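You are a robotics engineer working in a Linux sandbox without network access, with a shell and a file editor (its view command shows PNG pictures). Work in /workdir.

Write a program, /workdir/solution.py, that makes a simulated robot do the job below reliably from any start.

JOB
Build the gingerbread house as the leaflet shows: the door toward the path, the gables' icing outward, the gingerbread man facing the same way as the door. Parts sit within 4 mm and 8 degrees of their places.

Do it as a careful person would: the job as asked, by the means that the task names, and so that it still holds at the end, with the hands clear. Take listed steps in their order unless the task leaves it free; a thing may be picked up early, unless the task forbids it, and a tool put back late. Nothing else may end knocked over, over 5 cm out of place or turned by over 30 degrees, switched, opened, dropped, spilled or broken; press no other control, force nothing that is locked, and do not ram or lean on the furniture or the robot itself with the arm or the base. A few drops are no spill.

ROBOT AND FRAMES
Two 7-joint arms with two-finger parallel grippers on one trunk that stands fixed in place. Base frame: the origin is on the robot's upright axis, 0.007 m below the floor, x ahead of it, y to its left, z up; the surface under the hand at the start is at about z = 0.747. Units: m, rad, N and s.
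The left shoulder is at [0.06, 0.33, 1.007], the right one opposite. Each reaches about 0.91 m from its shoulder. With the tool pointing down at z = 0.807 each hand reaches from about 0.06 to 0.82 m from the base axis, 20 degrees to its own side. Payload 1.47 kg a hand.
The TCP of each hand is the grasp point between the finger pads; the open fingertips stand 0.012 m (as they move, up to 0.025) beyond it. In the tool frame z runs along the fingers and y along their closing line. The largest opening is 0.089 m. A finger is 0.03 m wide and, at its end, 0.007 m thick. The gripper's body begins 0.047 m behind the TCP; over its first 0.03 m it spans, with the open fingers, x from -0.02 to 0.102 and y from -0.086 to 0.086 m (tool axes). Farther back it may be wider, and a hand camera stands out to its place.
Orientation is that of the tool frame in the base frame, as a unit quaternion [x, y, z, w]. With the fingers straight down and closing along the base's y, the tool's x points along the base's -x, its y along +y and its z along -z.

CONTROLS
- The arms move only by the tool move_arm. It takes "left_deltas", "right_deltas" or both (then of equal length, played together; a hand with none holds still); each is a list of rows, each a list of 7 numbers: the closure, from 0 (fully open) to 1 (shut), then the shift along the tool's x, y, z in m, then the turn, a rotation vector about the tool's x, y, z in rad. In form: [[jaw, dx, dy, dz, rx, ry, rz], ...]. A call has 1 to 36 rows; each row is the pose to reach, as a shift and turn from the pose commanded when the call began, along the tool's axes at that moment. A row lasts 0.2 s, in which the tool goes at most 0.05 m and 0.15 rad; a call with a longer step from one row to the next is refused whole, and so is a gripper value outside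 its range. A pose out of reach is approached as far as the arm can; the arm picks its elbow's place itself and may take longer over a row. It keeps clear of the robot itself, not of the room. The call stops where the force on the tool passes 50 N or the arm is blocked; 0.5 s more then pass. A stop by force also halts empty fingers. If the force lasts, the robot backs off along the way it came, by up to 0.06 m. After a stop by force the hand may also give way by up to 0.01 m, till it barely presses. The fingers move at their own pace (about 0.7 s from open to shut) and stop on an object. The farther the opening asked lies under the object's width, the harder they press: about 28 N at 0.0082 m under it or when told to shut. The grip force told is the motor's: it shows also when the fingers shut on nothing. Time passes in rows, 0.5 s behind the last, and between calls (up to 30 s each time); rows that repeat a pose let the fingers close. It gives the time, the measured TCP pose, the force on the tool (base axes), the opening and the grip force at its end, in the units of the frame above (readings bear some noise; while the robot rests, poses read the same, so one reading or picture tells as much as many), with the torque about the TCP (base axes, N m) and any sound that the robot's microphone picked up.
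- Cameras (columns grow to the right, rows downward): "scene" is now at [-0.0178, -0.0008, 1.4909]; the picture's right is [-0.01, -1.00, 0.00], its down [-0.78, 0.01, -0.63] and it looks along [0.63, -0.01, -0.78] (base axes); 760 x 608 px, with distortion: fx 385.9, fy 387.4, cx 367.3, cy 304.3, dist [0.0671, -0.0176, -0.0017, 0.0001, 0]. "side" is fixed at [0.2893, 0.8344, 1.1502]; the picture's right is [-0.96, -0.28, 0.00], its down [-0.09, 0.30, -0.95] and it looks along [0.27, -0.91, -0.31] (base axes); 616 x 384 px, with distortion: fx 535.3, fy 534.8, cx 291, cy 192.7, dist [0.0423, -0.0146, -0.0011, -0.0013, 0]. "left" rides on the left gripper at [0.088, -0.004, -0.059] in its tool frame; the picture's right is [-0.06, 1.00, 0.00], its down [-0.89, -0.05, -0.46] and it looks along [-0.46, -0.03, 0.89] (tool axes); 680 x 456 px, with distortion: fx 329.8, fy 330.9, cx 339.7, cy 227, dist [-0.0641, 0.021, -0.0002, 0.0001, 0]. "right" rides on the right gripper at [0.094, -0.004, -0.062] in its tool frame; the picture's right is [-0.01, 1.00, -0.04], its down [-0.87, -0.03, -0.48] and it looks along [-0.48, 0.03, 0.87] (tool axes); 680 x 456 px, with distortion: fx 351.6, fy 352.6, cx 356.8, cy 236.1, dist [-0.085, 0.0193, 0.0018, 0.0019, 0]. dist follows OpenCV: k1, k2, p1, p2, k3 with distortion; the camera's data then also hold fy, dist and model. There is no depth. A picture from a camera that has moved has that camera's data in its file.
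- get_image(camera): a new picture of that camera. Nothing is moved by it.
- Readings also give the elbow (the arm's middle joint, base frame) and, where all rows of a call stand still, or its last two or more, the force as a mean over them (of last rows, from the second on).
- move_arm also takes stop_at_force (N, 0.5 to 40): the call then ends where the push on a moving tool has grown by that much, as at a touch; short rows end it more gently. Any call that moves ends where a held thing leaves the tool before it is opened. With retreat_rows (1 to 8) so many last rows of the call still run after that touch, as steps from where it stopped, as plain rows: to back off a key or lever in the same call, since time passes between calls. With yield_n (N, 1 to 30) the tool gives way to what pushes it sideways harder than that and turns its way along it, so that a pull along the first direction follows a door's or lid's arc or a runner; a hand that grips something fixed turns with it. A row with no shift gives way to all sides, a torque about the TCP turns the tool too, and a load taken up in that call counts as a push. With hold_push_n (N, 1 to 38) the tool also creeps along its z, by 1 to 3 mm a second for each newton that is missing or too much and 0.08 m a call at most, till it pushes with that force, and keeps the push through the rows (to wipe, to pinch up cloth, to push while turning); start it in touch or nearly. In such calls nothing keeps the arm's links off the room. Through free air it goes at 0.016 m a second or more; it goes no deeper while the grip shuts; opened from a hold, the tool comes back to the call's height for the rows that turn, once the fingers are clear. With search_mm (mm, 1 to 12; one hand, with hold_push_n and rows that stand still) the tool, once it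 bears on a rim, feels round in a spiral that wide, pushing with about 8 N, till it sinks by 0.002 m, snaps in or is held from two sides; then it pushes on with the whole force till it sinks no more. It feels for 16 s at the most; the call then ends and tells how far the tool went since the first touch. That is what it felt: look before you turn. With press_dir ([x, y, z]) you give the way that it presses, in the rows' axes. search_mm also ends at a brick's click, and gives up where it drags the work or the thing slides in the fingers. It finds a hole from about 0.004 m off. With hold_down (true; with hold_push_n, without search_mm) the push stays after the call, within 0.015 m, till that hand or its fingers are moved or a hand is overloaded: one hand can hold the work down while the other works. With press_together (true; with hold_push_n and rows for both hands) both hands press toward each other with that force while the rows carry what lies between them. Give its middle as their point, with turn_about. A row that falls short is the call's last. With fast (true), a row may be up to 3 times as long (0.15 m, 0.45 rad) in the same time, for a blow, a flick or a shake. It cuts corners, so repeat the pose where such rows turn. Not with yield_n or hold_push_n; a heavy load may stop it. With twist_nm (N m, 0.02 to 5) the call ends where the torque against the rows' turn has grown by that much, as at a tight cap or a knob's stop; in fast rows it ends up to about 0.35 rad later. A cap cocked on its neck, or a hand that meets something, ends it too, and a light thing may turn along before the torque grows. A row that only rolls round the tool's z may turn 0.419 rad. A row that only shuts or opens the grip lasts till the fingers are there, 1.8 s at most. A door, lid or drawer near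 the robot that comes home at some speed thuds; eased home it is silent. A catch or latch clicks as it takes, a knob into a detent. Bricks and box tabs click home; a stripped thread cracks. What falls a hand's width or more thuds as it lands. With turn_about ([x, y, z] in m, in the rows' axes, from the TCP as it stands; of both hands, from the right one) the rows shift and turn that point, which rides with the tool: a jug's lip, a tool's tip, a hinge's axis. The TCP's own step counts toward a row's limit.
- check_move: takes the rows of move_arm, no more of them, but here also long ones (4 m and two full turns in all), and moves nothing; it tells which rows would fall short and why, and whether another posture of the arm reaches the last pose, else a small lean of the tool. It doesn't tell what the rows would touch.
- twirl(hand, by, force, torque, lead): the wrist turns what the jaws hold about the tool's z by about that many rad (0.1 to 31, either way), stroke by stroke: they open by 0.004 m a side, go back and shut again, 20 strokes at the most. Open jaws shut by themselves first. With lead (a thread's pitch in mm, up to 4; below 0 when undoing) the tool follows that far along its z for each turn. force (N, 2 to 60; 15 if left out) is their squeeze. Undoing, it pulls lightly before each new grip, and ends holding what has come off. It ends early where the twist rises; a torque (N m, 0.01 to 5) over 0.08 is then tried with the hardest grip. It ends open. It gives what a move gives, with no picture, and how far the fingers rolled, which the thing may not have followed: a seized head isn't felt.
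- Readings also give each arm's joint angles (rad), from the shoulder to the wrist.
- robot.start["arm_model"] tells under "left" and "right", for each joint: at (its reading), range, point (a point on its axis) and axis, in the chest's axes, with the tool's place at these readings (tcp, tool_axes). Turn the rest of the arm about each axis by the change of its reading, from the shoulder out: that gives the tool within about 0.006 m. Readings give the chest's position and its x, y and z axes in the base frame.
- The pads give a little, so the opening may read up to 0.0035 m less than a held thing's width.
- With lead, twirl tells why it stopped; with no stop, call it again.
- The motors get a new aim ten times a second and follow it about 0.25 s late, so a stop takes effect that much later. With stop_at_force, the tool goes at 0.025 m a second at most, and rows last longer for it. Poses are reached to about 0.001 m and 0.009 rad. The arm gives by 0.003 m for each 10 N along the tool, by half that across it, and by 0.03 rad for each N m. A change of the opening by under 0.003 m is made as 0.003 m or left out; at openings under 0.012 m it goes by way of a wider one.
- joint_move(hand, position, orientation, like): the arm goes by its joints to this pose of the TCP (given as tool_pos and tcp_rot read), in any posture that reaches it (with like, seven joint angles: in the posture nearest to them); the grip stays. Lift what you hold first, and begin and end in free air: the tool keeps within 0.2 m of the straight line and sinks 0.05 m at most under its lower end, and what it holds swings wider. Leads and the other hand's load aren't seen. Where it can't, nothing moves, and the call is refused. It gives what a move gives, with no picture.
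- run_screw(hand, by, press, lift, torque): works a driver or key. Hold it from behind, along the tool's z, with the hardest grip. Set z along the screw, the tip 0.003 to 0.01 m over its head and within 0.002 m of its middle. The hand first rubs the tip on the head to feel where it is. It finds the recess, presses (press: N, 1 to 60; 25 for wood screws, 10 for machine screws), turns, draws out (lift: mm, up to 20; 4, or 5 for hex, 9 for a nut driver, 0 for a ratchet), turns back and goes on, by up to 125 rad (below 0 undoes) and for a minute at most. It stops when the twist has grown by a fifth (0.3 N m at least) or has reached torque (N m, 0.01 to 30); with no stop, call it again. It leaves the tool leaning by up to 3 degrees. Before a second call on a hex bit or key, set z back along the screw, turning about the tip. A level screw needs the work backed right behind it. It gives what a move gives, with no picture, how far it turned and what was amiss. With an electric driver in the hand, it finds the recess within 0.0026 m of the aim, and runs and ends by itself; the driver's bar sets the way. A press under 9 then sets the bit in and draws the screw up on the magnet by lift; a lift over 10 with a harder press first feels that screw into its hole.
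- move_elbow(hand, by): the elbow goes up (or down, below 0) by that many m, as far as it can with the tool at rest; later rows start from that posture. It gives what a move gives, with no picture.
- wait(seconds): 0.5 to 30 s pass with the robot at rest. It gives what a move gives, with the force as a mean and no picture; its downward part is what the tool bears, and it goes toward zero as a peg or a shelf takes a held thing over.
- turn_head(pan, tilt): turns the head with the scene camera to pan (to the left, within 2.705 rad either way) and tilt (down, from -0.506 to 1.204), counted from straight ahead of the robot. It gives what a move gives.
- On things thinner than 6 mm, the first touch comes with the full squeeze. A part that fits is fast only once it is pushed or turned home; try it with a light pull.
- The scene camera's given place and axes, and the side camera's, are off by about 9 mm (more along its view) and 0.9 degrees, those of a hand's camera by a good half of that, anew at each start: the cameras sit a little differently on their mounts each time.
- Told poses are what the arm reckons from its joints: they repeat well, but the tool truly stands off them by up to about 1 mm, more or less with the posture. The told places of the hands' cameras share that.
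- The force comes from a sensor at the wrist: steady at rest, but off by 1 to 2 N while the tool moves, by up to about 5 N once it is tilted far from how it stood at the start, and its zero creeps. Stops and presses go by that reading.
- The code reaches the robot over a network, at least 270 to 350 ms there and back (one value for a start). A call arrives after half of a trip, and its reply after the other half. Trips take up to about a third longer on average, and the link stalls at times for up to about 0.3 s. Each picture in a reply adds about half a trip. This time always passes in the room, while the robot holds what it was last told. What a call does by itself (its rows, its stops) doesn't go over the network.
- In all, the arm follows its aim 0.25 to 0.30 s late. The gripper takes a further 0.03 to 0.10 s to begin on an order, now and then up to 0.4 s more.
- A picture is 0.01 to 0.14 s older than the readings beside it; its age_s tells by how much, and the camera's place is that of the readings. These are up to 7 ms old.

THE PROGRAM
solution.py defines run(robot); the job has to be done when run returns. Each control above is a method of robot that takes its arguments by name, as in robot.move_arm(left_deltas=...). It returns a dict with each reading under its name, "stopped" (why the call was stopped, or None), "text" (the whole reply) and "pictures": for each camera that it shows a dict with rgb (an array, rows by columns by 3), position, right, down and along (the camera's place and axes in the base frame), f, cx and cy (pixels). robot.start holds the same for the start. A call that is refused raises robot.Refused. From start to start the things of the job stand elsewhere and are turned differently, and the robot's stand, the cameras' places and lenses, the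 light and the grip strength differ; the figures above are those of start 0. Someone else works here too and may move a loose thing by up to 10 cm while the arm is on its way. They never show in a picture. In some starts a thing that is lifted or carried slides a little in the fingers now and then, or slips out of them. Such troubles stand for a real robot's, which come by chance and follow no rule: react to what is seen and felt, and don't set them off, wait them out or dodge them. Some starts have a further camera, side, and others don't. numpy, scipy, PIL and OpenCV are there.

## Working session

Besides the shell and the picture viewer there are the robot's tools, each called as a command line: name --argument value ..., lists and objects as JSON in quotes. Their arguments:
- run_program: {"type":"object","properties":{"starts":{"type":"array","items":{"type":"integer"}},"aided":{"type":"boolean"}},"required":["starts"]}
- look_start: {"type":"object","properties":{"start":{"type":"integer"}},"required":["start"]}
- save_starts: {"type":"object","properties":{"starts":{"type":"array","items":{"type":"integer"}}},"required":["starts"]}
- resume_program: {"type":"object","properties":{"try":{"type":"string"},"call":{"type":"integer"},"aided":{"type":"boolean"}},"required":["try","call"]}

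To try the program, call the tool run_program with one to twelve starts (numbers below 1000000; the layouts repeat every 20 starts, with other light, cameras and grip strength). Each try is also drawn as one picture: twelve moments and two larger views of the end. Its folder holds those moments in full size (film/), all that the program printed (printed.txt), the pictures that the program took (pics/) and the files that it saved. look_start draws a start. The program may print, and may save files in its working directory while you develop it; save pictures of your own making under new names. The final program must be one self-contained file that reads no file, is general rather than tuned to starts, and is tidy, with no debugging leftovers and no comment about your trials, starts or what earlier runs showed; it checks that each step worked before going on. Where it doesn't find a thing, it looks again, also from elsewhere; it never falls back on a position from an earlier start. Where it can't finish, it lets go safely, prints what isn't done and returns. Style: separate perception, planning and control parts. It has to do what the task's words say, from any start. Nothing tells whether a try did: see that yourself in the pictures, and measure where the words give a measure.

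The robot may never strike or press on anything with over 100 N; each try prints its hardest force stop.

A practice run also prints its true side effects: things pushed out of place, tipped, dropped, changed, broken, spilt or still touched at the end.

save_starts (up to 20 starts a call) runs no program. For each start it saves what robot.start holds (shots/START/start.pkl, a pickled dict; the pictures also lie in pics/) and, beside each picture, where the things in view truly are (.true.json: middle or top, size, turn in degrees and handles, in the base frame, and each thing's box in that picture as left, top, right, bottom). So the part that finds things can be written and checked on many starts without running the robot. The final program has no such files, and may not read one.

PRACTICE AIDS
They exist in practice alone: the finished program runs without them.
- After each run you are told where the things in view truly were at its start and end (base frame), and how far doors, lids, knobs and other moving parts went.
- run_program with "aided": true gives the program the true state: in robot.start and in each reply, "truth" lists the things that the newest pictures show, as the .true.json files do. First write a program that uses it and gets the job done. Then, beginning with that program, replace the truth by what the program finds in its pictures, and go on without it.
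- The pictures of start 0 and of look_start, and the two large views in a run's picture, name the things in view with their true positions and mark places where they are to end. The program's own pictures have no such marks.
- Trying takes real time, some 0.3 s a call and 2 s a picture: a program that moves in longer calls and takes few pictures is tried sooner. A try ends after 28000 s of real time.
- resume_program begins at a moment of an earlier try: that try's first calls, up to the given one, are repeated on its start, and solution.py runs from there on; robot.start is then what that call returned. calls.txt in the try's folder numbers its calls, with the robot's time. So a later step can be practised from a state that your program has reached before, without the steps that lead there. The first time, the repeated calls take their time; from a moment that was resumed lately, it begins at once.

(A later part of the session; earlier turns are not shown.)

```bash
cd /workdir && cat src/00_geometry.py src/15_scene.py src/30_paths.py
```

```text
"""Builds the gingerbread house as its leaflet shows.

Models describe the things and the gripper. Perception fits those models to the edges in the
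pictures. Planning picks viewpoints, grips and paths. Control moves the arms. The job ties them
together and checks each step. Poses are 4 x 4 matrices; lengths are in m, named angles in degrees.
"""
import heapq
import itertools
from contextlib import suppress
from copy import copy
from dataclasses import dataclass, field, replace
from functools import cache, cached_property

import cv2
import numpy as np
from scipy.spatial import KDTree
from scipy.spatial.transform import Rotation

# ======================================================================================
# Geometry
# ======================================================================================

IDENTITY = np.eye(4)
UP = np.array([0.0, 0.0, 1.0])


def pose(rotation=np.eye(3), position=(0, 0, 0)):
    matrix = np.eye(4)
    matrix[:3, :3], matrix[:3, 3] = rotation, position
    return matrix


def shift(x=0.0, y=0.0, z=0.0):
    return pose(position=(x, y, z))


def turn(axis, degrees):
    return pose(Rotation.from_euler(axis, degrees, degrees=True).as_matrix())


def screw(step):
    """The pose given by a shift and a rotation vector."""
    return pose(Rotation.from_rotvec(step[3:]).as_matrix(), step[:3])


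def about(point, motion):
    """The motion with its turn centred on the point."""
    return pose(position=point) @ motion @ pose(position=-np.asarray(point))


def inverse(matrix):
    return np.linalg.inv(matrix)


def carried(matrix, points):
    return np.asarray(points) @ matrix[:3, :3].T + matrix[:3, 3]


def length(vectors):
    return np.linalg.norm(vectors, axis=-1)


def unit(vectors):
    return vectors / np.maximum(length(vectors), 1e-12)[..., None]


def dot(a, b):
    return (a * b).sum(-1)


def angle_between(a, b):
    """The angle, in degrees, of the turn from one pose to another."""
    return np.degrees(np.arccos(np.clip(((a[:3, :3] * b[:3, :3]).sum() - 1) / 2, -1, 1)))


def heading(degrees):
    return np.array([np.cos(np.radians(degrees)), np.sin(np.radians(degrees)), 0.0])


def bearing(vector):
    return np.degrees(np.arctan2(vector[1], vector[0]))


def joint_motions(model, frame, angles):
    """How a turn of each joint of an arm moves its tool, as columns of a shift and a rotation vector."""
    columns = []
    for point, axis, change in zip(model["point"], np.array(model["axis"]), np.subtract(angles, model["at"])):
        columns.append(np.r_[np.cross(carried(frame, point), frame[:3, :3] @ axis), frame[:3, :3] @ axis])
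        frame = frame @ about(point, screw(np.r_[0, 0, 0, change * axis]))
    return np.transpose(columns)


def rectangle(half_x, half_y, x=0.0, y=0.0):
    return np.array([(-1, -1), (1, -1), (1, 1), (-1, 1)]) * (half_x, half_y) + (x, y)


def arc(radius, x=0.0, y=0.0, first=0.0, last=342.0, count=20):
    angles = np.radians(np.linspace(first, last, count))
    return radius * np.c_[np.cos(angles), np.sin(angles)] + (x, y)


def mirrored(right_half):
    """A counterclockwise outline from its right half, listed from the bottom up."""
    right = [tuple(corner) for corner in right_half]
    return np.array(right + [(-x, y) for x, y in right[::-1] if x > 1e-6])


def beads(start, end, spacing):
    """Evenly spaced points along a line."""
    count = max(1, int(round(length(end - start) / spacing)))
    return start + (np.arange(count)[:, None] + 0.5) / count * (end - start)


def trapezoids(outline):
    """Cuts a polygon into trapezoids with level tops and bottoms."""
    levels = np.unique(outline[:, 1].round(5))
    sides = list(zip(outline, np.roll(outline, -1, 0)))
    for low, high in zip(levels, levels[1:]):
        middle = (low + high) / 2
        cuts = [[a[0] + (b[0] - a[0]) * (y - a[1]) / (b[1] - a[1]) for y in (low, high)]
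                for a, b in sides if (a[1] - middle) * (b[1] - middle) < 0]
        cuts.sort(key=sum)
        for left, right in zip(cuts[::2], cuts[1::2]):
            yield np.array([(left[0], low), (right[0], low), (right[1], high), (left[1], high)])


# ======================================================================================
# The scene
# ======================================================================================


@dataclass(eq=False)
class Thing:
    """A shape at a pose, with the score of the fit that put it there."""
    shape: Shape
    pose: np.ndarray
    score: float = 0.0
    failures: int = 0  # how often it could not be taken where it seemed to be

    @property
    def middle(self):
        return carried(self.pose, self.shape.middle)

    @property
    def points(self):
        return carried(self.pose, self.shape.skin)

    def fills(self, shape, place):
        """Whether it is such a part and sits in that place, with a margin to the job's 4 mm and 8 degrees."""
        if self.shape is not shape or length(self.middle - carried(place, shape.middle)) > 0.0033:
            return False
        if shape is STICK:
            return abs(dot(self.pose[:3, 2], place[:3, 2])) > np.cos(np.radians(6.5))
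        return min(angle_between(self.pose, place @ same) for same in shape.same) < 6.5

    def holds(self, points, depth=0.0):
        """Which of the points lie inside it, at least so deep."""
        local = carried(inverse(self.pose), points)
        near = length(local - self.shape.middle) < self.shape.radius - min(depth, 0)
        heights = local[near] @ self.shape.solids[..., :3].transpose(1, 2, 0) - self.shape.solids[..., 3].T[:, None]
        near[near] = (heights < -depth).all(0).any(1)
        return near


@dataclass
class Scene:
    """What is known of the table."""
    table: float
    fixtures: list = field(default_factory=list)
    parts: list = field(default_factory=list)
    visitors: list = field(default_factory=list)  # a hand that waits over the table, and what it holds
    lost: list = field(default_factory=list)  # missing parts, as they were last seen
    doubted: list = field(default_factory=list)  # sightings of parts that the fingers did not bear out
    unseen: float = TALLEST  # how high things may stand that have not been found

    def fixture(self, shape):
        return next((thing for thing in self.fixtures if thing.shape is shape), None)

    def house(self):
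        """For each of the leaflet's steps, the part that is in its place, or None."""
        base = self.fixture(BASE)
        return [next((part for part in self.parts if base and part.fills(shape, base.pose @ place)), None)
                for shape, place in STEPS]

    def enclosed(self):
        """The gables and walls while the whole roof is on them, which hides them and keeps them in."""
        house = self.house()
        return house[:4] if all(house[:6]) else []

    def move(self, fixture, new_pose):
        """Notes where a fixture is now; the house goes with its base."""
        motion = new_pose @ inverse(fixture.pose)
        for thing in [fixture, *filter(None, self.house() if fixture.shape is BASE else ())]:
            thing.pose = motion @ thing.pose

    def missing(self):
        shapes = [shape for shape, _ in STEPS]
        for part in self.parts:
            shapes.remove(part.shape)
        return shapes

    def things(self, without=()):
        return [thing for thing in self.fixtures + self.parts + self.visitors if thing not in without]

    def points(self, without=()):
        return np.concatenate([np.zeros((0, 3))] + [thing.points for thing in self.things(without)])

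    def inset(self, points):
        """How far the points lie within the spread of the fixtures, where there is sure to be table."""
        corners = np.concatenate([carried(thing.pose, thing.shape.corners) for thing in self.fixtures])
        hull = cv2.convexHull(corners[:, :2].astype(np.float32))
        return np.array([cv2.pointPolygonTest(hull, (x, y), True) for x, y, _ in points])

    def ground(self, points):
        """The height of the table, board or base slab under the points."""
        height = np.full(np.shape(points)[:-1], self.table)
        for thing in self.fixtures:
            if thing.shape is not LEAFLET:
                local = carried(inverse(thing.pose), points)
                inside = (np.abs(local[..., :2]) < thing.shape.skin[:, :2].max(0)).all(-1)
                height = np.where(inside, np.maximum(height, thing.pose[2, 3]), height)
        return height


# ======================================================================================
# Planning: paths and viewpoints
# ======================================================================================

SHOULDERS = {"left": np.array([0.06, 0.33, 1.007]), "right": np.array([0.06, -0.33, 1.007])}
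UPPER_ARM, FOREARM, WRIST_OFFSET, TOOL_LENGTH = 0.2977, 0.3512, 0.076, 0.2468
HAND_DOWN = turn("y", 180)
HOVER = 0.055  # how far the tool stands back from a grip, before and after it
LIFT = 0.017  # enough to leave a rack, groove or cup
REGRIP, IMPOSSIBLE = 5.0, 1e3  # costs


def wrist_frame(side, positions, axes):
    """The two directions that the tool's roll is counted from, and the wrist as seen from the shoulder."""
    flange = positions - TOOL_LENGTH * axes - SHOULDERS[side]
    out = unit(flange - dot(flange, axes)[..., None] * axes)
    return out, np.cross(axes, out), flange - WRIST_OFFSET * out


def roll_of(side, poses):
    out, across, _ = wrist_frame(side, poses[..., :3, 3], poses[..., :3, 2])
    return np.arctan2(dot(poses[..., :3, 0], across), dot(poses[..., :3, 0], out))


def strain(side, poses):
    """How awkward tool poses are for an arm; IMPOSSIBLE or more where it cannot take them."""
    axes = poses[..., :3, 2]
    wrist = wrist_frame(side, poses[..., :3, 3], axes)[2]
    reach, roll = length(wrist), np.abs(roll_of(side, poses))
    corner = np.arccos(np.clip((FOREARM ** 2 + reach ** 2 - UPPER_ARM ** 2) / (2 * FOREARM * reach), -1, 1))
    pitch = corner + 0.22 - np.arcsin(wrist[..., 2] / reach)
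    forearm = unit(wrist * (1, 1, 0)) * np.cos(pitch)[..., None] - UP * np.sin(pitch)[..., None]
    bend = np.arccos(np.clip(dot(forearm, axes), -1, 1))
    raised = dot(axes, unit(wrist * (1, 1, 0))) * np.sin(pitch) + axes[..., 2] * np.cos(pitch)
    across = -np.sign(SHOULDERS[side][1]) * (poses[..., 1, 3] - 0.15 * axes[..., 1])
    cost = (40 * np.maximum(0, reach - 0.59) + 30 * np.maximum(0, 0.25 - reach) + 3 * np.maximum(0, roll - 2.3)
            + 6 * np.maximum(0, 0.45 - bend) + 3 * np.maximum(0, bend - 1.9) + 2 * (1 + axes[..., 2])
            + 4 * np.maximum(0, across - 0.05) + 6 * np.maximum(0, raised + 0.1))
    return cost + IMPOSSIBLE * ((reach > 0.638) | (reach < 0.17) | (roll > 2.85) | (axes[..., 2] > 0.15))


@cache
def gripper_points(opening, spacing=0.02):
    """Points on the gripper's outside, in the tool frame."""
    points = []
    for low, high in gripper_boxes(opening):
        counts = np.ceil((high - low) / spacing).astype(int) + 1
        cells = np.array(list(itertools.product(*map(range, counts))))
        outer = ((cells == 0) | (cells == counts - 1)).any(1)
        points.append(low + cells[outer] / (counts - 1) * (high - low))
    return np.concatenate(points)


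def thinned(points, spacing):
    """About one of the points for each cell, the outermost where there is a choice."""
    points = points[np.argsort(-length(points - points.mean(0)))]
    return points[np.unique(np.floor(points / spacing), axis=0, return_index=True)[1]]


class Relief:
    """The heights of all that stands on the table, widened by a margin."""
    CELL, CORNER, SIZE = 0.004, np.array([-0.1, -1.0]), (330, 500)

    def __init__(self, scene, margin):
        heights = np.full(self.SIZE, scene.table + scene.unseen, np.float32)
        points = np.concatenate([scene.points(), *(part.points for part in scene.lost)])
        np.maximum.at(heights, self.cells(points), points[:, 2])
        size = 2 * int(round(margin / self.CELL)) + 1
        self.heights = cv2.dilate(heights, cv2.getStructuringElement(cv2.MORPH_ELLIPSE, (size, size)))

    def cells(self, points):
        index = np.clip(((points[..., :2] - self.CORNER) / self.CELL).astype(int), 0, np.array(self.SIZE) - 1)
        return index[..., 0], index[..., 1]

    def clearance(self, poses, points):
        """How far the points, carried by each of the poses, stay above it."""
        placed = points @ np.swapaxes(poses[..., :3, :3], -1, -2) + poses[..., None, :3, 3]
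        return (placed[..., 2] - self.heights[self.cells(placed)]).min(-1)


class Headroom(Relief):
    """The relief, widened enough to keep the wrist and the forearm off it."""

    def __init__(self, scene):
        super().__init__(scene, 0.09)

    def under(self, side, poses):
        wrist = wrist_frame(side, poses[..., :3, 3], poses[..., :3, 2])[2]
        points = SHOULDERS[side] + np.array([wrist - 0.045 * UP, wrist - 0.12 * unit(wrist * (1, 1, 0)) + 0.02 * UP])
        return (points[..., 2] - self.heights[self.cells(points)]).min(0)

    def strain(self, side, tools):
        """The arm's strain at grips and where the tool stands back from them."""
        poses = np.array([tools, tools @ shift(z=-HOVER)])
        return (strain(side, poses) + IMPOSSIBLE * (self.under(side, poses) < 0)).max(0)


def blended(side, start, end, positions, progress):
    """Tool poses at the positions, turning from start to end in a way that the wrist can follow."""
    axes = unit(start[:3, 2] + progress[:, None] * (end[:3, 2] - start[:3, 2]))
    rolls = roll_of(side, start) + progress * (roll_of(side, end) - roll_of(side, start))
    out, across, _ = wrist_frame(side, positions, axes)
    sideways = out * np.cos(rolls)[:, None] + across * np.sin(rolls)[:, None]
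    poses = np.tile(IDENTITY, (len(positions), 1, 1))
    poses[:, :3] = np.stack([sideways, np.cross(axes, sideways), axes, positions], -1)
    return poses


def in_steps(poses, step, turning=7.0):
    """The path through the poses, cut into rows of at most that length and turn."""
    poses = np.array(poses)
    sizes = [max(length(b[:3, 3] - a[:3, 3]) / step, angle_between(a, b) / turning) + 1e-6
             for a, b in zip(poses, poses[1:])]
    along = np.r_[0, np.cumsum(sizes)]
    bends = dot(*(unit(np.diff(poses[:, :3, 3], axis=0))[part] for part in (slice(1, None), slice(-1))))
    corners = [0, *along[1:-1][(bends < 0.85) & (np.minimum(sizes[1:], sizes[:-1]) > 0.01)], along[-1]]
    rows = []
    for first, last in zip(corners, corners[1:]):
        for mark in np.linspace(first, last, int(np.ceil(last - first)) + 1)[1:]:
            k = min(np.searchsorted(along, mark), len(sizes))
            a, b, share = poses[k - 1], poses[k], (mark - along[k - 1]) / sizes[k - 1]
            swing = Rotation.from_matrix(a[:3, :3].T @ b[:3, :3]).as_rotvec()
            rows.append(pose(a[:3, :3] @ Rotation.from_rotvec(share * swing).as_matrix(),
                             a[:3, 3] + share * (b[:3, 3] - a[:3, 3])))
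    return rows


def way_out(scene, tool, opening, load=None):
    """The nearest tool pose at this height from which the hand and its load can rise without meeting an overhang."""
    def room(aside):
        way = np.r_[beads(0 * UP, aside, 0.005), beads(aside, aside + 0.1 * UP, 0.005)]
        return things.query(points + way[:, None], distance_upper_bound=0.005)[0].min(initial=0.005)

    points = gripper_points(opening, 0.005)
    points = carried(tool, points if load is None else np.r_[points, thinned(load, 0.005)])
    points, things = points[points[:, 2] < scene.table + 0.16], KDTree(scene.points())
    least = things.query(points)[0].min(initial=0.005) - 0.001
    asides = (distance * heading(angle) for distance in (0.008, 0.016, 0.03, 0.05) for angle in range(0, 360, 20))
    return pose(position=next((aside for aside in (0 * UP, *asides) if room(aside) > least), 0 * UP)) @ tool


def routes(side, scene, start, end, opening, load=None):
    """Paths between two tool poses, the best first; load is the held part's points in the tool frame.

    The hand follows the relief. A part is brittle, so it goes round things rather than over them,
    away from the table's edge, and with room under it in case it slides down in the fingers.
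    """
    bodies = [(gripper_points(opening), Relief(scene, 0.012), 0.02 if load is None else 0.012)]
    if load is not None:
        bodies.append((thinned(load, 0.008), Relief(scene, 0.009), 0.033))
    a, b, headroom = start[:3, 3], end[:3, 3], Headroom(scene)
    share = np.linspace(0, 1, 61)
    ways = [((a + b) / 2, (0, 1))]
    if length(a - b) > 0.05:
        spread = np.arange(-0.2, 0.21, 0.05) if load is not None else (-0.2, -0.1, 0, 0.1)
        turns = ((0, 1), (0.45, 1), (0, 0.55), (0.35, 0.65)) if angle_between(start, end) > 25 else ((0, 1),)
        ways += [((a + b) / 2 + (x, y, 0), span) for x in spread for y in spread for span in turns]
    found = []
    for via, (first, last) in ways:
        positions = np.stack([np.interp(share, (0, 0.5, 1), column) for column in zip(a, via, b)], 1)
        poses = blended(side, start, end, positions, np.clip((share - first) / (last - first), 0, 1))
        lack = np.max([margin - relief.clearance(poses, points) for points, relief, margin in bodies]
                      + [-headroom.under(side, poses)], 0)
        heights = positions[:, 2] + (np.maximum(lack, 0) if load is None else lack)
        heights[[0, -1]] = np.maximum(heights[[0, -1]], (a[2], b[2]))
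        swing = length(np.diff(poses[:, :3, 0], axis=0))
        steps = length(np.diff(positions[:, :2], axis=0)) + 0.07 * swing
        along = np.r_[0, np.cumsum(steps)]
        poses[:, 2, 3] = (heights[None] - 1.2 * np.abs(along[:, None] - along[None])).max(1)
        poses = np.concatenate([start[None], poses, end[None]])
        steps = length(np.diff(poses[:, :3, 3], axis=0)) + np.r_[0, 0.07 * swing, 0]
        fall = 0.0
        if load is not None:
            fall = (poses[1:, 2, :3] @ bodies[1][0].T).min(1) + poses[1:, 2, 3] - scene.table
            fall += 2 * np.maximum(0, 0.02 - scene.inset(poses[1:, :3, 3]))
        awkward = strain(side, poses[1:-1])
        cost = (steps * (1 + fall / 0.02)).sum() + 0.2 * awkward.max() + (awkward >= IMPOSSIBLE).sum()
        found.append((cost, poses))
        if load is None and len(found) == 1 and awkward.max() < 2.5 and lack.max() < 0.06:
            yield found.pop()[1]
    yield from (poses for _, poses in sorted(found, key=lambda route: route[0]))


def viewpoints(side, scene, now, mount, opening, target, slant, azimuth, distance, roll=None):
    """Tool poses, the best first, that show the target from about that side, clear of the fingers."""
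    def direction(tilt, around):
        return heading(around) * np.sin(np.radians(tilt)) + UP * np.cos(np.radians(tilt))

    wanted = direction(slant, azimuth)
    sides = [wanted] + [direction(tilt, around) for tilt in (8, 20, 32, 44) for around in range(0, 360, 20)]
    cameras = []
    for away in sides:
        right = unit(np.cross((1, 0, 0), away))
        camera = pose(np.array([right, np.cross(-away, right), -away]).T, target + distance * away)
        cameras += [camera @ turn("z", spin) @ turn("x", -6) for spin in range(0, 360, 20)]
    cameras = np.array(cameras)
    poses = cameras @ inverse(mount)
    astray = np.arccos(np.clip(unit(cameras[:, :3, 3] - target) @ wanted, -1, 1))
    twist = np.abs(roll_of(side, poses) - (roll_of(side, now) if roll is None else roll))
    costs = 6 * astray + (0.25 if roll is None else 2) * twist + strain(side, poses)
    relief, points = Relief(scene, 0.028), gripper_points(opening)
    for k in np.argsort(costs):
        if costs[k] < IMPOSSIBLE and relief.clearance(poses[k], points) > 0.025:
            yield poses[k]


def parking(side):
    """Where an idle hand waits, clear of the work and of the other arm."""
    outward = np.sign(SHOULDERS[side][1])
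    return shift(0.30, 0.50 * outward, 1.07) @ turn("z", 110 * outward) @ HAND_DOWN
```

```bash
cd /workdir && cat src/35_grips.py src/40_control.py
```

```text
# ======================================================================================
# Planning: grips and moves
# ======================================================================================


@dataclass(eq=False)
class Grip:
    """The tool's pose in the part's frame, the width between the pads, and the opening that frees it."""
    tool: np.ndarray
    width: float
    opening: float
    penalty: float


@dataclass(eq=False)
class Move:
    """A part is taken at its origin and comes down along the entry. With a grip of no width it is dragged."""
    part: Thing
    side: str
    grip: Grip
    origin: np.ndarray
    entry: list
    final: bool
    cost: float

    @property
    def tools(self):
        return [where @ self.grip.tool for where in (self.origin, self.entry[-1])]

    def resembles(self, other):
        return self.side == other.side and all(angle_between(a, b) < 20 and length((a - b)[:3, 3]) < 0.1
                                               for a, b in zip(self.tools, other.tools))

    def repeats(self, earlier):
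        """Whether it is like two of the earlier moves, or like one that began at the very same spot."""
        alike = list(filter(self.resembles, earlier))
        return len(alike) > 1 or any(length((self.tools[0] - other.tools[0])[:3, 3]) < 0.02 for other in alike)


def gaps(points, tool, opening):
    """How far the fingers, and the gripper's body, stay from the points."""
    boxes = gripper_boxes(opening)
    local = carried(inverse(tool), points)
    local = local[((local > boxes.min((0, 1)) - 0.012) & (local < boxes.max((0, 1)) + 0.012)).all(1)]
    outside = np.maximum(np.maximum(boxes[:, :1] - local, local - boxes[:, 1:]), 0)
    distances = np.sqrt(dot(outside, outside).min(1, initial=1.0))
    return distances[:-3].min(), distances[-3:].min()


def floor_gaps(tool, opening, level):
    """How far the fingers, and the gripper's body, stay above the level."""
    heights = (gripper_boxes(opening) * tool[2, :3]).min(1).sum(1) + tool[2, 3] - level
    return heights[:-3].min(), heights[-3:].min()


def crowding(finger, body):
    """The cost of such gaps round the fingers and round the gripper's body."""
    if finger < 0.001 or body < 0.004:
        return IMPOSSIBLE
    return 1.5 * ramp(finger, 0.004, 0.001) + 2 * ramp(body, 0.012, 0.004)


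def crowding_along(tools, grip, points, table):
    """The cost of the tightest of the tool poses; at the last one the fingers also open and draw back."""
    states = [(tools[-1], grip.opening), (tools[-1] @ shift(z=-HOVER), grip.opening),
              *((tool, grip.width) for tool in tools)]
    cost = max(crowding(*floor_gaps(tool, opening, table)) for tool, opening in states)
    for tool, opening in states:
        cost = cost if cost >= IMPOSSIBLE else max(cost, crowding(*gaps(points, tool, opening)))
    return cost


@cache
def grips(shape):
    """All ways to hold a shape. Those with less of it between the pads, or off their middle, cost more."""
    found, cell = [], 0.001
    for pinch in shape.pinches:
        patch = np.insert(filling(pinch.outline, cell), 1, 0, axis=1)
        opening = pinch.width + 2 * pinch.play
        for angle, offset in itertools.product(pinch.angles, pinch.offsets):
            frame = pose(position=patch.mean(0)) @ turn("y", angle) @ shift(x=offset)
            local = carried(inverse(frame), patch)
            local = local[np.abs(local[:, 0]) < 0.015]
            local = local[np.argsort(local[:, 2])]
            for rank, area in enumerate(pinch.areas):
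                covered = local[:round(area / cell ** 2)]
                if len(covered) < round(area / cell ** 2) or np.ptp(carried(frame, covered)[:, 0]) < 0.0029:
                    continue
                tool = pinch.frame @ frame @ shift(z=covered[-1, 2] + cell / 2 - fingertip(pinch.width))
                penalty = pinch.penalty + 0.5 * rank + 25 * abs(covered[:, 0].mean() + offset) + 5 * abs(offset)
                found += [Grip(way, pinch.width, opening, penalty) for way in (tool, tool @ turn("z", 180))
                          if min(gaps(shape.skin, way, opening)) > 0.002
                          and min(gaps(shape.skin, way, pinch.width + 0.003)) > 0.0004]
    return found


def holding_costs(scene, part, way):
    """For each arm: the cost of each grip along a way that ends where the part rests, turned in each same way."""
    options, headroom = grips(part.shape), Headroom(scene)
    tools = np.array(way)[:, None, None] @ np.array(part.shape.same)[:, None] @ np.array([g.tool for g in options])
    awkward = {side: np.maximum(strain(side, tools).max(0), headroom.strain(side, tools[-1])) for side in SHOULDERS}
    points, middle = scene.points(without=[part]), carried(way[-1], part.shape.middle)
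    distances = length(points - middle)
    points = np.concatenate([points[distances < 0.09], thinned(points[distances < 0.38], 0.008)])
    crowded = np.full(tools.shape[1:3], IMPOSSIBLE)
    for same, k in np.argwhere(np.minimum(*awkward.values()) < IMPOSSIBLE):
        crowded[same, k] = crowding_along(tools[:, same, k], options[k], points, scene.table)
    return {side: awkward[side] + crowded for side in SHOULDERS}


def free_spots(scene, near, count=14):
    """Free level places among the fixtures, well off the house."""
    grid = np.array([(x, y, 0) for x in np.arange(0.25, 0.8, 0.015) for y in np.arange(-0.6, 0.6, 0.015)])
    grid = grid[scene.inset(grid) > 0.03]
    grid = grid[(np.abs(carried(inverse(scene.fixture(BASE).pose), grid)[:, :2]) > (0.17, 0.13)).any(1)]
    grid[:, 2] = scene.ground(grid)
    rooms = np.zeros(len(grid))
    for margin in (0.03, 0.04, 0.05, 0.065, 0.08):
        relief = Relief(scene, margin)
        level = scene.ground(grid[:, None] + np.insert(arc(margin - 0.01), 2, 0, axis=1)).min(1) > grid[:, 2] - 0.002
        rooms[level & (relief.heights[relief.cells(grid)] < grid[:, 2] + 0.002)] = margin
    spots = []
    for k in np.argsort(0.1 * length(grid - near) - rooms):
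        if rooms[k] and len(spots) < count and all(length(grid[k] - spot) > 0.06 for spot in spots):
            spots.append(grid[k])
    return spots


def resting_costs(scene, part):
    """Poses in which the part can be set down for a while, and for each arm the cost of each grip in each."""
    shape, options = part.shape, grips(part.shape)
    rest = replace(scene, parts=[other for other in scene.parts if other is not part])
    spots, yaws = free_spots(rest, part.middle), [turn("z", yaw) for yaw in range(0, 360, 20)]
    around, under, headroom = Relief(rest, 0.02), Relief(rest, 0.004), Headroom(rest)
    places, costs = [], {side: [] for side in SHOULDERS}
    for down in shape.stands:
        tipped = resting(shape, down)
        skin = carried(tipped, shape.skin)
        poses = np.array([pose(position=spot) @ yaw for spot in spots for yaw in yaws]).reshape(-1, 4, 4)
        feet = skin[skin[:, 2] < 0.001] @ poses[:, :3, :3].transpose(0, 2, 1) + poses[:, None, :3, 3]
        poses = poses[(around.clearance(poses, thinned(skin, 0.008)) > -0.002)
                      & (np.abs(scene.ground(feet) - feet[..., 2]).max(1) < 0.002)] @ tipped
        poses = poses[[apart(part, Thing(shape, place)) > 0.03 for place in poses]]
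        risks = 60 * max(0, skin[:, 2].max() - 0.075) + 3 * length(poses[:, :3, 3] - part.middle)
        crowded = np.full((len(poses), len(options)), IMPOSSIBLE)
        for k, grip in enumerate(options):
            cost = crowding(*floor_gaps(tipped @ grip.tool, grip.width, 0.0))
            if cost < IMPOSSIBLE:
                clear = under.clearance(poses @ grip.tool, gripper_points(grip.opening)) > 0.0005
                crowded[clear, k] = cost
        free = np.nonzero(crowded < IMPOSSIBLE)
        tools = poses[free[0]] @ np.array([grip.tool for grip in options])[free[1]]
        for side in SHOULDERS:
            costs[side].append(crowded + risks[:, None])
            costs[side][-1][free] += headroom.strain(side, tools)
        places.append(poses)
    return np.concatenate(places), {side: np.concatenate(costs[side]) for side in SHOULDERS}


def lowered(place):
    return [shift(z=LIFT) @ place, place]


def entry_to(shape, base, place):
    """The way in to a place on the base. A wall has little room between the gables: it comes from the side, turned."""
    way, outward = lowered(place), np.sign(place[0, 3])
    if shape is SIDE_WALL:
        way[:0] = [shift(x=aside * outward) @ way[0] @ turn("z", 25) for aside in (0.055, -0.012)]
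    if shape in (MAN, TREE):
        way[:0] = [shift(0.014 * outward, -0.022) @ way[0]]
    return [base.pose @ step for step in way]


def adapted(shape, place, base, house):
    """Gables go to the outer side of their grooves, a wall midway between them, and a roof panel over their lips."""
    if shape is ROOF_PANEL:
        return place @ shift(x=-0.0022)
    if shape in GABLES:
        return place @ shift(y=-0.0005)
    if shape is SIDE_WALL:
        middle = np.mean([carried(inverse(base.pose), part.middle)[1] for part in house[:len(GABLES)]])
        return shift(y=middle - RIDGE_Y) @ place
    return place


def trial_path(side, start, tools):
    """A plain path through the tool poses, to ask the arm about."""
    share, path = np.linspace(0, 1, 9), [start]
    for tool in tools:
        above = shift(z=0.04) @ tool @ shift(z=-HOVER)
        path += [*blended(side, path[-1], above, np.linspace(path[-1][:3, 3], above[:3, 3], 9), share), tool, above]
    return path[1:]


def in_the_way(scene, part, entry, settled):
    """The parts, other than the settled ones, that this one would meet when lifted or along the entry."""
    ways = [lowered(part.pose), entry] if entry else [lowered(part.pose)]
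    points = np.concatenate([carried(step, part.shape.skin) for way in ways for step in in_steps(way[::-1], 0.003)])
    return [other for other in scene.parts
            if other is not part and other not in settled and other.holds(points, 0.002).sum() > 3]


def moves(scene, part, entry):
    """Moves that bring the part nearer to the end of the entry, or without one to a free place; the best first."""
    shape, options = part.shape, grips(part.shape)
    if shape is STICK:  # of all its rolls, the level one suits the fingers best
        part.pose = part.pose @ turn("z", bearing(part.pose[2]))
    penalties = np.array([grip.penalty for grip in options])
    taking = holding_costs(scene, part, lowered(part.pose))

    def move(side, k, way, final, cost):
        return Move(part, side, options[k], part.pose @ shape.same[taking[side][:, k].argmin()], way, final, cost)

    found, onward = [], {}
    for side, giving in holding_costs(scene, part, entry).items() if entry else ():
        onward[side] = giving.min(0)
        totals = taking[side].min(0) + penalties + onward[side]
        found += [move(side, k, [step @ shape.same[giving[:, k].argmin()] for step in entry], True, totals[k])
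                  for k in np.flatnonzero(totals < IMPOSSIBLE)]
    found.sort(key=cost_of)
    while found and found[0].cost < REGRIP + 1:
        yield found.pop(0)

    places, costs = resting_costs(scene, part)
    worth = REGRIP * (places[:, 2, 2] < 0.9)
    for _ in range(4 * bool(entry and len(places))):
        worth = REGRIP + np.min([(costs[side] + penalties + onward[side]).min(1) for side in SHOULDERS], 0)
        onward = {side: np.minimum(onward[side], (costs[side] + worth[:, None]).min(0)) for side in SHOULDERS}
    for side in SHOULDERS if len(places) else ():
        totals = taking[side].min(0) + penalties + costs[side] + worth[:, None]
        found += [move(side, k, lowered(places[place]), False, totals[place, k])
                  for place, k in enumerate(totals.argmin(1)) if totals[place, k] < IMPOSSIBLE]
    yield from sorted(found, key=cost_of)


def presses(scene, part):
    """Grips that set the shut fingertips on top of the part, near its middle."""
    points, around = part.points, thinned(scene.points(without=[part]), 0.006)
    for spot in [part.middle, *(0.55 * part.middle + 0.45 * thinned(points, 0.04))]:
        top = points[length((points - spot)[:, :2]) < 0.012, 2].max()
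        for yaw, tilt in itertools.product(range(0, 360, 30), (0, -18, 18, -36, 36)):
            tool = pose(position=spot) @ turn("z", yaw) @ turn("y", 180 + tilt) @ shift(z=-fingertip(0))
            tool = shift(z=-floor_gaps(tool, 0, top)[0]) @ tool
            grip = Grip(inverse(part.pose) @ tool, 0, 0, 80 * length((spot - part.middle)[:2]))
            if crowding_along([tool], grip, around, scene.table) < IMPOSSIBLE:
                yield grip


def drags(scene, part):
    """Moves that slide the part to where it can be gripped, the shortest first; last, those that may not help."""
    def snags(way):
        return sum(other.holds(skin + way, 0.002).sum() for other in scene.things(without=[part]))

    skin, around = thinned(part.points, 0.004) + 0.001 * UP, thinned(scene.points(without=[part]), 0.006)
    options, headroom, stuck = list(presses(scene, part)), Headroom(scene), min(snags(0), 5) + 5
    directions = [heading(bearing(scene.fixture(BASE).pose[:, 0]) + angle) for angle in range(0, 360, 15)]
    doubtful = []
    for before, distance in itertools.pairwise((0, 0.02, 0.035, 0.055, 0.08, 0.12, 0.16) if options else ()):
        directions = [direction for direction in directions
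                      if scene.inset([part.middle + distance * direction]) > min(scene.inset([part.middle]), 0) - 0.02
                      and all(snags(way) < stuck for way in beads(before * direction, distance * direction, 0.004))]
        found = []
        for direction in directions:
            way = [part.pose, pose(position=distance * direction) @ part.pose]
            onward = min(100, *(costs.min() for costs in holding_costs(scene, part, lowered(way[1])).values()))
            tools = np.array(way)[:, None] @ np.array([grip.tool for grip in options])
            for side in SHOULDERS:
                costs = onward + headroom.strain(side, tools).max(0) + [grip.penalty for grip in options]
                free = (k for k in np.argsort(costs) if costs[k] < IMPOSSIBLE
                        and crowding_along(tools[:, k], options[k], around, scene.table) < IMPOSSIBLE)
                found += [Move(part, side, options[k], way[0], way, False, costs[k]) for k in itertools.islice(free, 1)]
        found.sort(key=cost_of)
        doubtful[:0] = [move for move in found if move.cost >= 100]
        yield from (move for move in found if move.cost < 100)
    yield from doubtful


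def cost_of(move):
    return move.cost


def next_parts(scene, step):
    """The parts that could fill the step's place, and its entry; or else parts to set aside before, and None."""
    (shape, place), base, house = STEPS[step], scene.fixture(BASE), scene.house()
    entry = entry_to(shape, base, adapted(shape, place, base, house))
    parts = [part for part in scene.parts if part.shape is shape and part not in house]
    for _ in scene.parts:
        hindrances = [in_the_way(scene, part, entry, house[:step]) for part in parts]
        if not all(hindrances):
            return [part for part, others in zip(parts, hindrances) if not others], entry
        parts, entry = min(hindrances, key=len), None
    return parts, entry


def next_moves(scene, step):
    """Moves toward filling the step's place, the best first."""
    parts, entry = next_parts(scene, step)
    yield from heapq.merge(*(moves(scene, part, entry) for part in parts), key=cost_of)
    for part in parts:
        yield from drags(scene, part)


def ways_to_set_down(scene, part, side, grip):
    """Entries to free places for a part that is held by the grip, the best first."""
    places, costs = resting_costs(scene, part)
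    costs = costs[side][:, grips(part.shape).index(grip)] + REGRIP * (places[:, 2, 2] < 0.9)
    return [lowered(places[k]) for k in np.argsort(costs) if costs[k] < IMPOSSIBLE]


# ======================================================================================
# Control
# ======================================================================================

SQUEEZE = 0.0055  # an opening so far under a part's width holds it without breaking it
MOST_ROWS = 36
PARKED_JOINTS = (-0.6, -0.5, 0.0, 2.2, 0.0, 1.4, -1.8)


class Trouble(Exception):
    """A step did not go as planned."""


class Arm:
    """One arm. Rows count from the commanded pose, which is tracked as aim; pose is the measured one."""

    def __init__(self, robot, side):
        self.robot, self.side, self.model, self.camera = robot, side, robot.start["arm_model"][side], Camera()
        self.read(robot.start)
        self.camera.mount = inverse(self.pose) @ camera_pose(robot.start["pictures"][side])
        self.aim = self.pose
        self.opening = FULL_OPENING
        self.holding = 0.0  # the width of what it holds

    def read(self, reply):
        angles, rotation = reply[f"{self.side}_joint angles"], Rotation.from_quat(reply[f"{self.side}_tcp_rot"])
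        chest = pose(np.transpose(reply["chest axes"]), reply["chest position"])
        self.motions = joint_motions(self.model, chest, angles)
        self.correction = screw(self.motions @ self.camera.errors[6:])
        self.pose = self.correction @ pose(rotation.as_matrix(), reply[f"{self.side}_tool_pos"])
        self.width = reply[f"{self.side}_width"]
        self.squeeze = reply[f"{self.side}_gripper_force"]
        self.twist = abs(angles[2])

    def deltas(self, poses):
        """The poses as rows for move_arm or check_move."""
        jaw = np.clip(1 - self.opening / FULL_OPENING, 0, 1)
        steps = inverse(self.aim) @ np.array(poses)
        turns = Rotation.from_matrix(steps[:, :3, :3]).as_rotvec()
        for before, this in zip(turns, turns[1:]):  # count on past half a turn
            this[:] = min(this, this - 2 * np.pi * unit(this), key=lambda option: length(option - before))
        return {f"{self.side}_deltas": np.c_[np.full(len(steps), jaw), steps[:, :3, 3], turns].tolist()}

    def can_follow(self, poses):
        rows = in_steps([self.aim, *poses], 0.05)
        rows = [rows[k] for k in np.unique(np.linspace(0, len(rows) - 1, MOST_ROWS).round().astype(int))]
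        try:
            return "fall short" not in self.robot.check_move(**self.deltas(rows))["text"]
        except self.robot.Refused:
            return False

    def follow(self, poses, step=0.04, touch=None):
        """Moves through the poses and settles. With touch (N) it stops at such a push, and tells whether it did."""
        rows = in_steps([self.aim, *poses], step)
        rows += rows[-1:] * 2
        while rows:
            call = list(itertools.takewhile(lambda row: angle_between(row, self.aim) < 170, rows[:MOST_ROWS]))
            if self.send(call, stop_at_force=touch) if touch else self.send(call):
                return True
            rows = rows[len(call):]
        return False

    def stroke(self, way):
        """Moves slowly by the way while the fingertips bear down lightly."""
        count = int(np.ceil(length(way) / 0.028))
        for _ in range(count):
            rows = [self.aim] * 6 + in_steps([self.aim, pose(position=way / count) @ self.aim], 0.001)
            self.send(rows, hold_push_n=4, press_dir=(-self.aim[2, :3]).tolist())
            self.aim = self.pose

    def send(self, rows, **options):
        """Makes one call, checks the grip and the arrival, and tells whether a touch ended it."""
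        try:
            reply = self.robot.move_arm(**self.deltas(rows), **options)
        except self.robot.Refused as refusal:
            raise Trouble(f"a move was refused: {refusal}") from None
        told = inverse(self.correction) @ np.array([self.aim, rows[-1]])
        self.read(reply)
        start, goal = self.correction @ told
        stopped, travel = reply["stopped"] or "", (goal - start)[:3, 3]
        touched, error = "as much as was asked" in stopped, difference(self.pose, goal, goal[:3, 3])
        arrived = not stopped and "out of reach" not in reply["text"] and length(error[:3]) < 0.008
        if arrived:  # the joints stick a little, so one reading moves the aim only part of the way
            gains = np.repeat([min(0.3 + 5 * length(travel), 0.8), 0.2], 3)
            self.aim = about(goal[:3, 3], screw(gains * error)) @ goal
        elif touched and angle_between(start, goal) < 2:
            self.aim = pose(position=unit(travel) * dot((self.pose - start)[:3, 3], unit(travel))) @ start
        else:
            self.aim = self.pose
        if self.holding and ("left the tool" in stopped or self.squeeze < 2.5):
            self.holding = 0.0
            raise Trouble("the part slipped out of the fingers")
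        if self.holding and abs(self.width - self.holding) > 0.002:
            self.holding = self.width
            raise Trouble("the part turned in the fingers")
        if not (arrived or touched):
            raise Trouble(f"the {self.side} arm was held up")
        return touched

    def work_upward(self, height):
        """Rises bit by bit, as far as joints at their ends allow each time."""
        for _ in range(20):
            if self.aim[2, 3] < height - 0.02:
                with suppress(Trouble):
                    self.follow([shift(z=0.04) @ self.aim])

    def untwist(self):
        """Goes to its parking place by the joints, which undoes the twist that the upper arm gathers over time."""
        target = parking(self.side)
        with suppress(self.robot.Refused):
            self.read(self.robot.joint_move(hand=self.side, position=target[:3, 3].tolist(), like=list(PARKED_JOINTS),
                                            orientation=Rotation.from_matrix(target[:3, :3]).as_quat().tolist()))
            self.aim = self.pose
        if not self.parked:
            raise Trouble(f"the {self.side} arm was held up")

    @property
    def parked(self):
        return length((self.pose - parking(self.side))[:3, 3]) < 0.02

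    def unwind(self):
        """Turns the wrist away from the end of its range."""
        wound = self.model["at"][6] * np.sign(np.dot(self.model["axis"][6], self.model["tool_axes"][2]))
        self.follow([self.aim @ turn("z", np.degrees(np.clip(wound, -1.8, 1.8) - wound))])

    def open(self, opening):
        self.holding = 0.0
        if abs(opening - self.opening) > 0.001:
            self.opening = opening
            self.send([self.aim] * 2)

    def close_on(self, width):
        """Grips, and tells whether something of that width is between the pads."""
        self.open(width - SQUEEZE)
        if self.squeeze > 4 and abs(self.width - width) < 0.004:
            self.holding = self.width
        return bool(self.holding)


class Arms:
    """Both arms: one works while the other is parked."""

    def __init__(self, robot, scene):
        self.scene = scene
        self.both = {side: Arm(robot, side) for side in SHOULDERS}

    def take_turn(self, side):
        """The arm of that side, ready to work, with the other one out of its way."""
        arm = self.both[side]
        self.park(self.other(side))
        if arm.twist > 1.2 and not arm.holding:
            self.park(arm)
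        return arm

    def other(self, side):
        return next(arm for arm in self.both.values() if arm.side != side)

    def park(self, arm):
        try:
            if not arm.parked:
                arm.follow(self.path(arm, parking(arm.side)))
        except Trouble:
            arm.work_upward(parking(arm.side)[2, 3])
        if arm.twist > 0.35 or not arm.parked:
            arm.untwist()

    def can_make(self, move):
        """Whether the arm can make the move from where it is, or else from its parking place, where it then goes."""
        arm = self.take_turn(move.side)
        while not arm.can_follow(trial_path(arm.side, arm.aim, move.tools)):
            if arm.parked:
                return False
            self.park(arm)
        return True

    def path(self, arm, target, load=None):
        """The best route to the target that the arm can follow."""
        ends = [way_out(self.scene, tool, arm.opening, load) for tool in (arm.aim, target)]
        for route in itertools.islice(routes(arm.side, self.scene, *ends, arm.opening, load), 4):
            if arm.can_follow([*route, target]):
                return [*route, target]
        raise Trouble(f"the {arm.side} arm found no way")

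    def go(self, arm, target):
        """Takes an empty hand to the target, if need be by way of its parking place."""
        try:
            arm.follow(self.path(arm, target))
        except Trouble:
            self.park(arm)
            arm.follow(self.path(arm, target))

    def carry(self, arm, target, load):
        """Travels gently with a load (points in the tool frame), and tells whether that touched something."""
        return arm.follow(self.path(self.take_turn(arm.side), target, load), step=0.012, touch=3.5)
```

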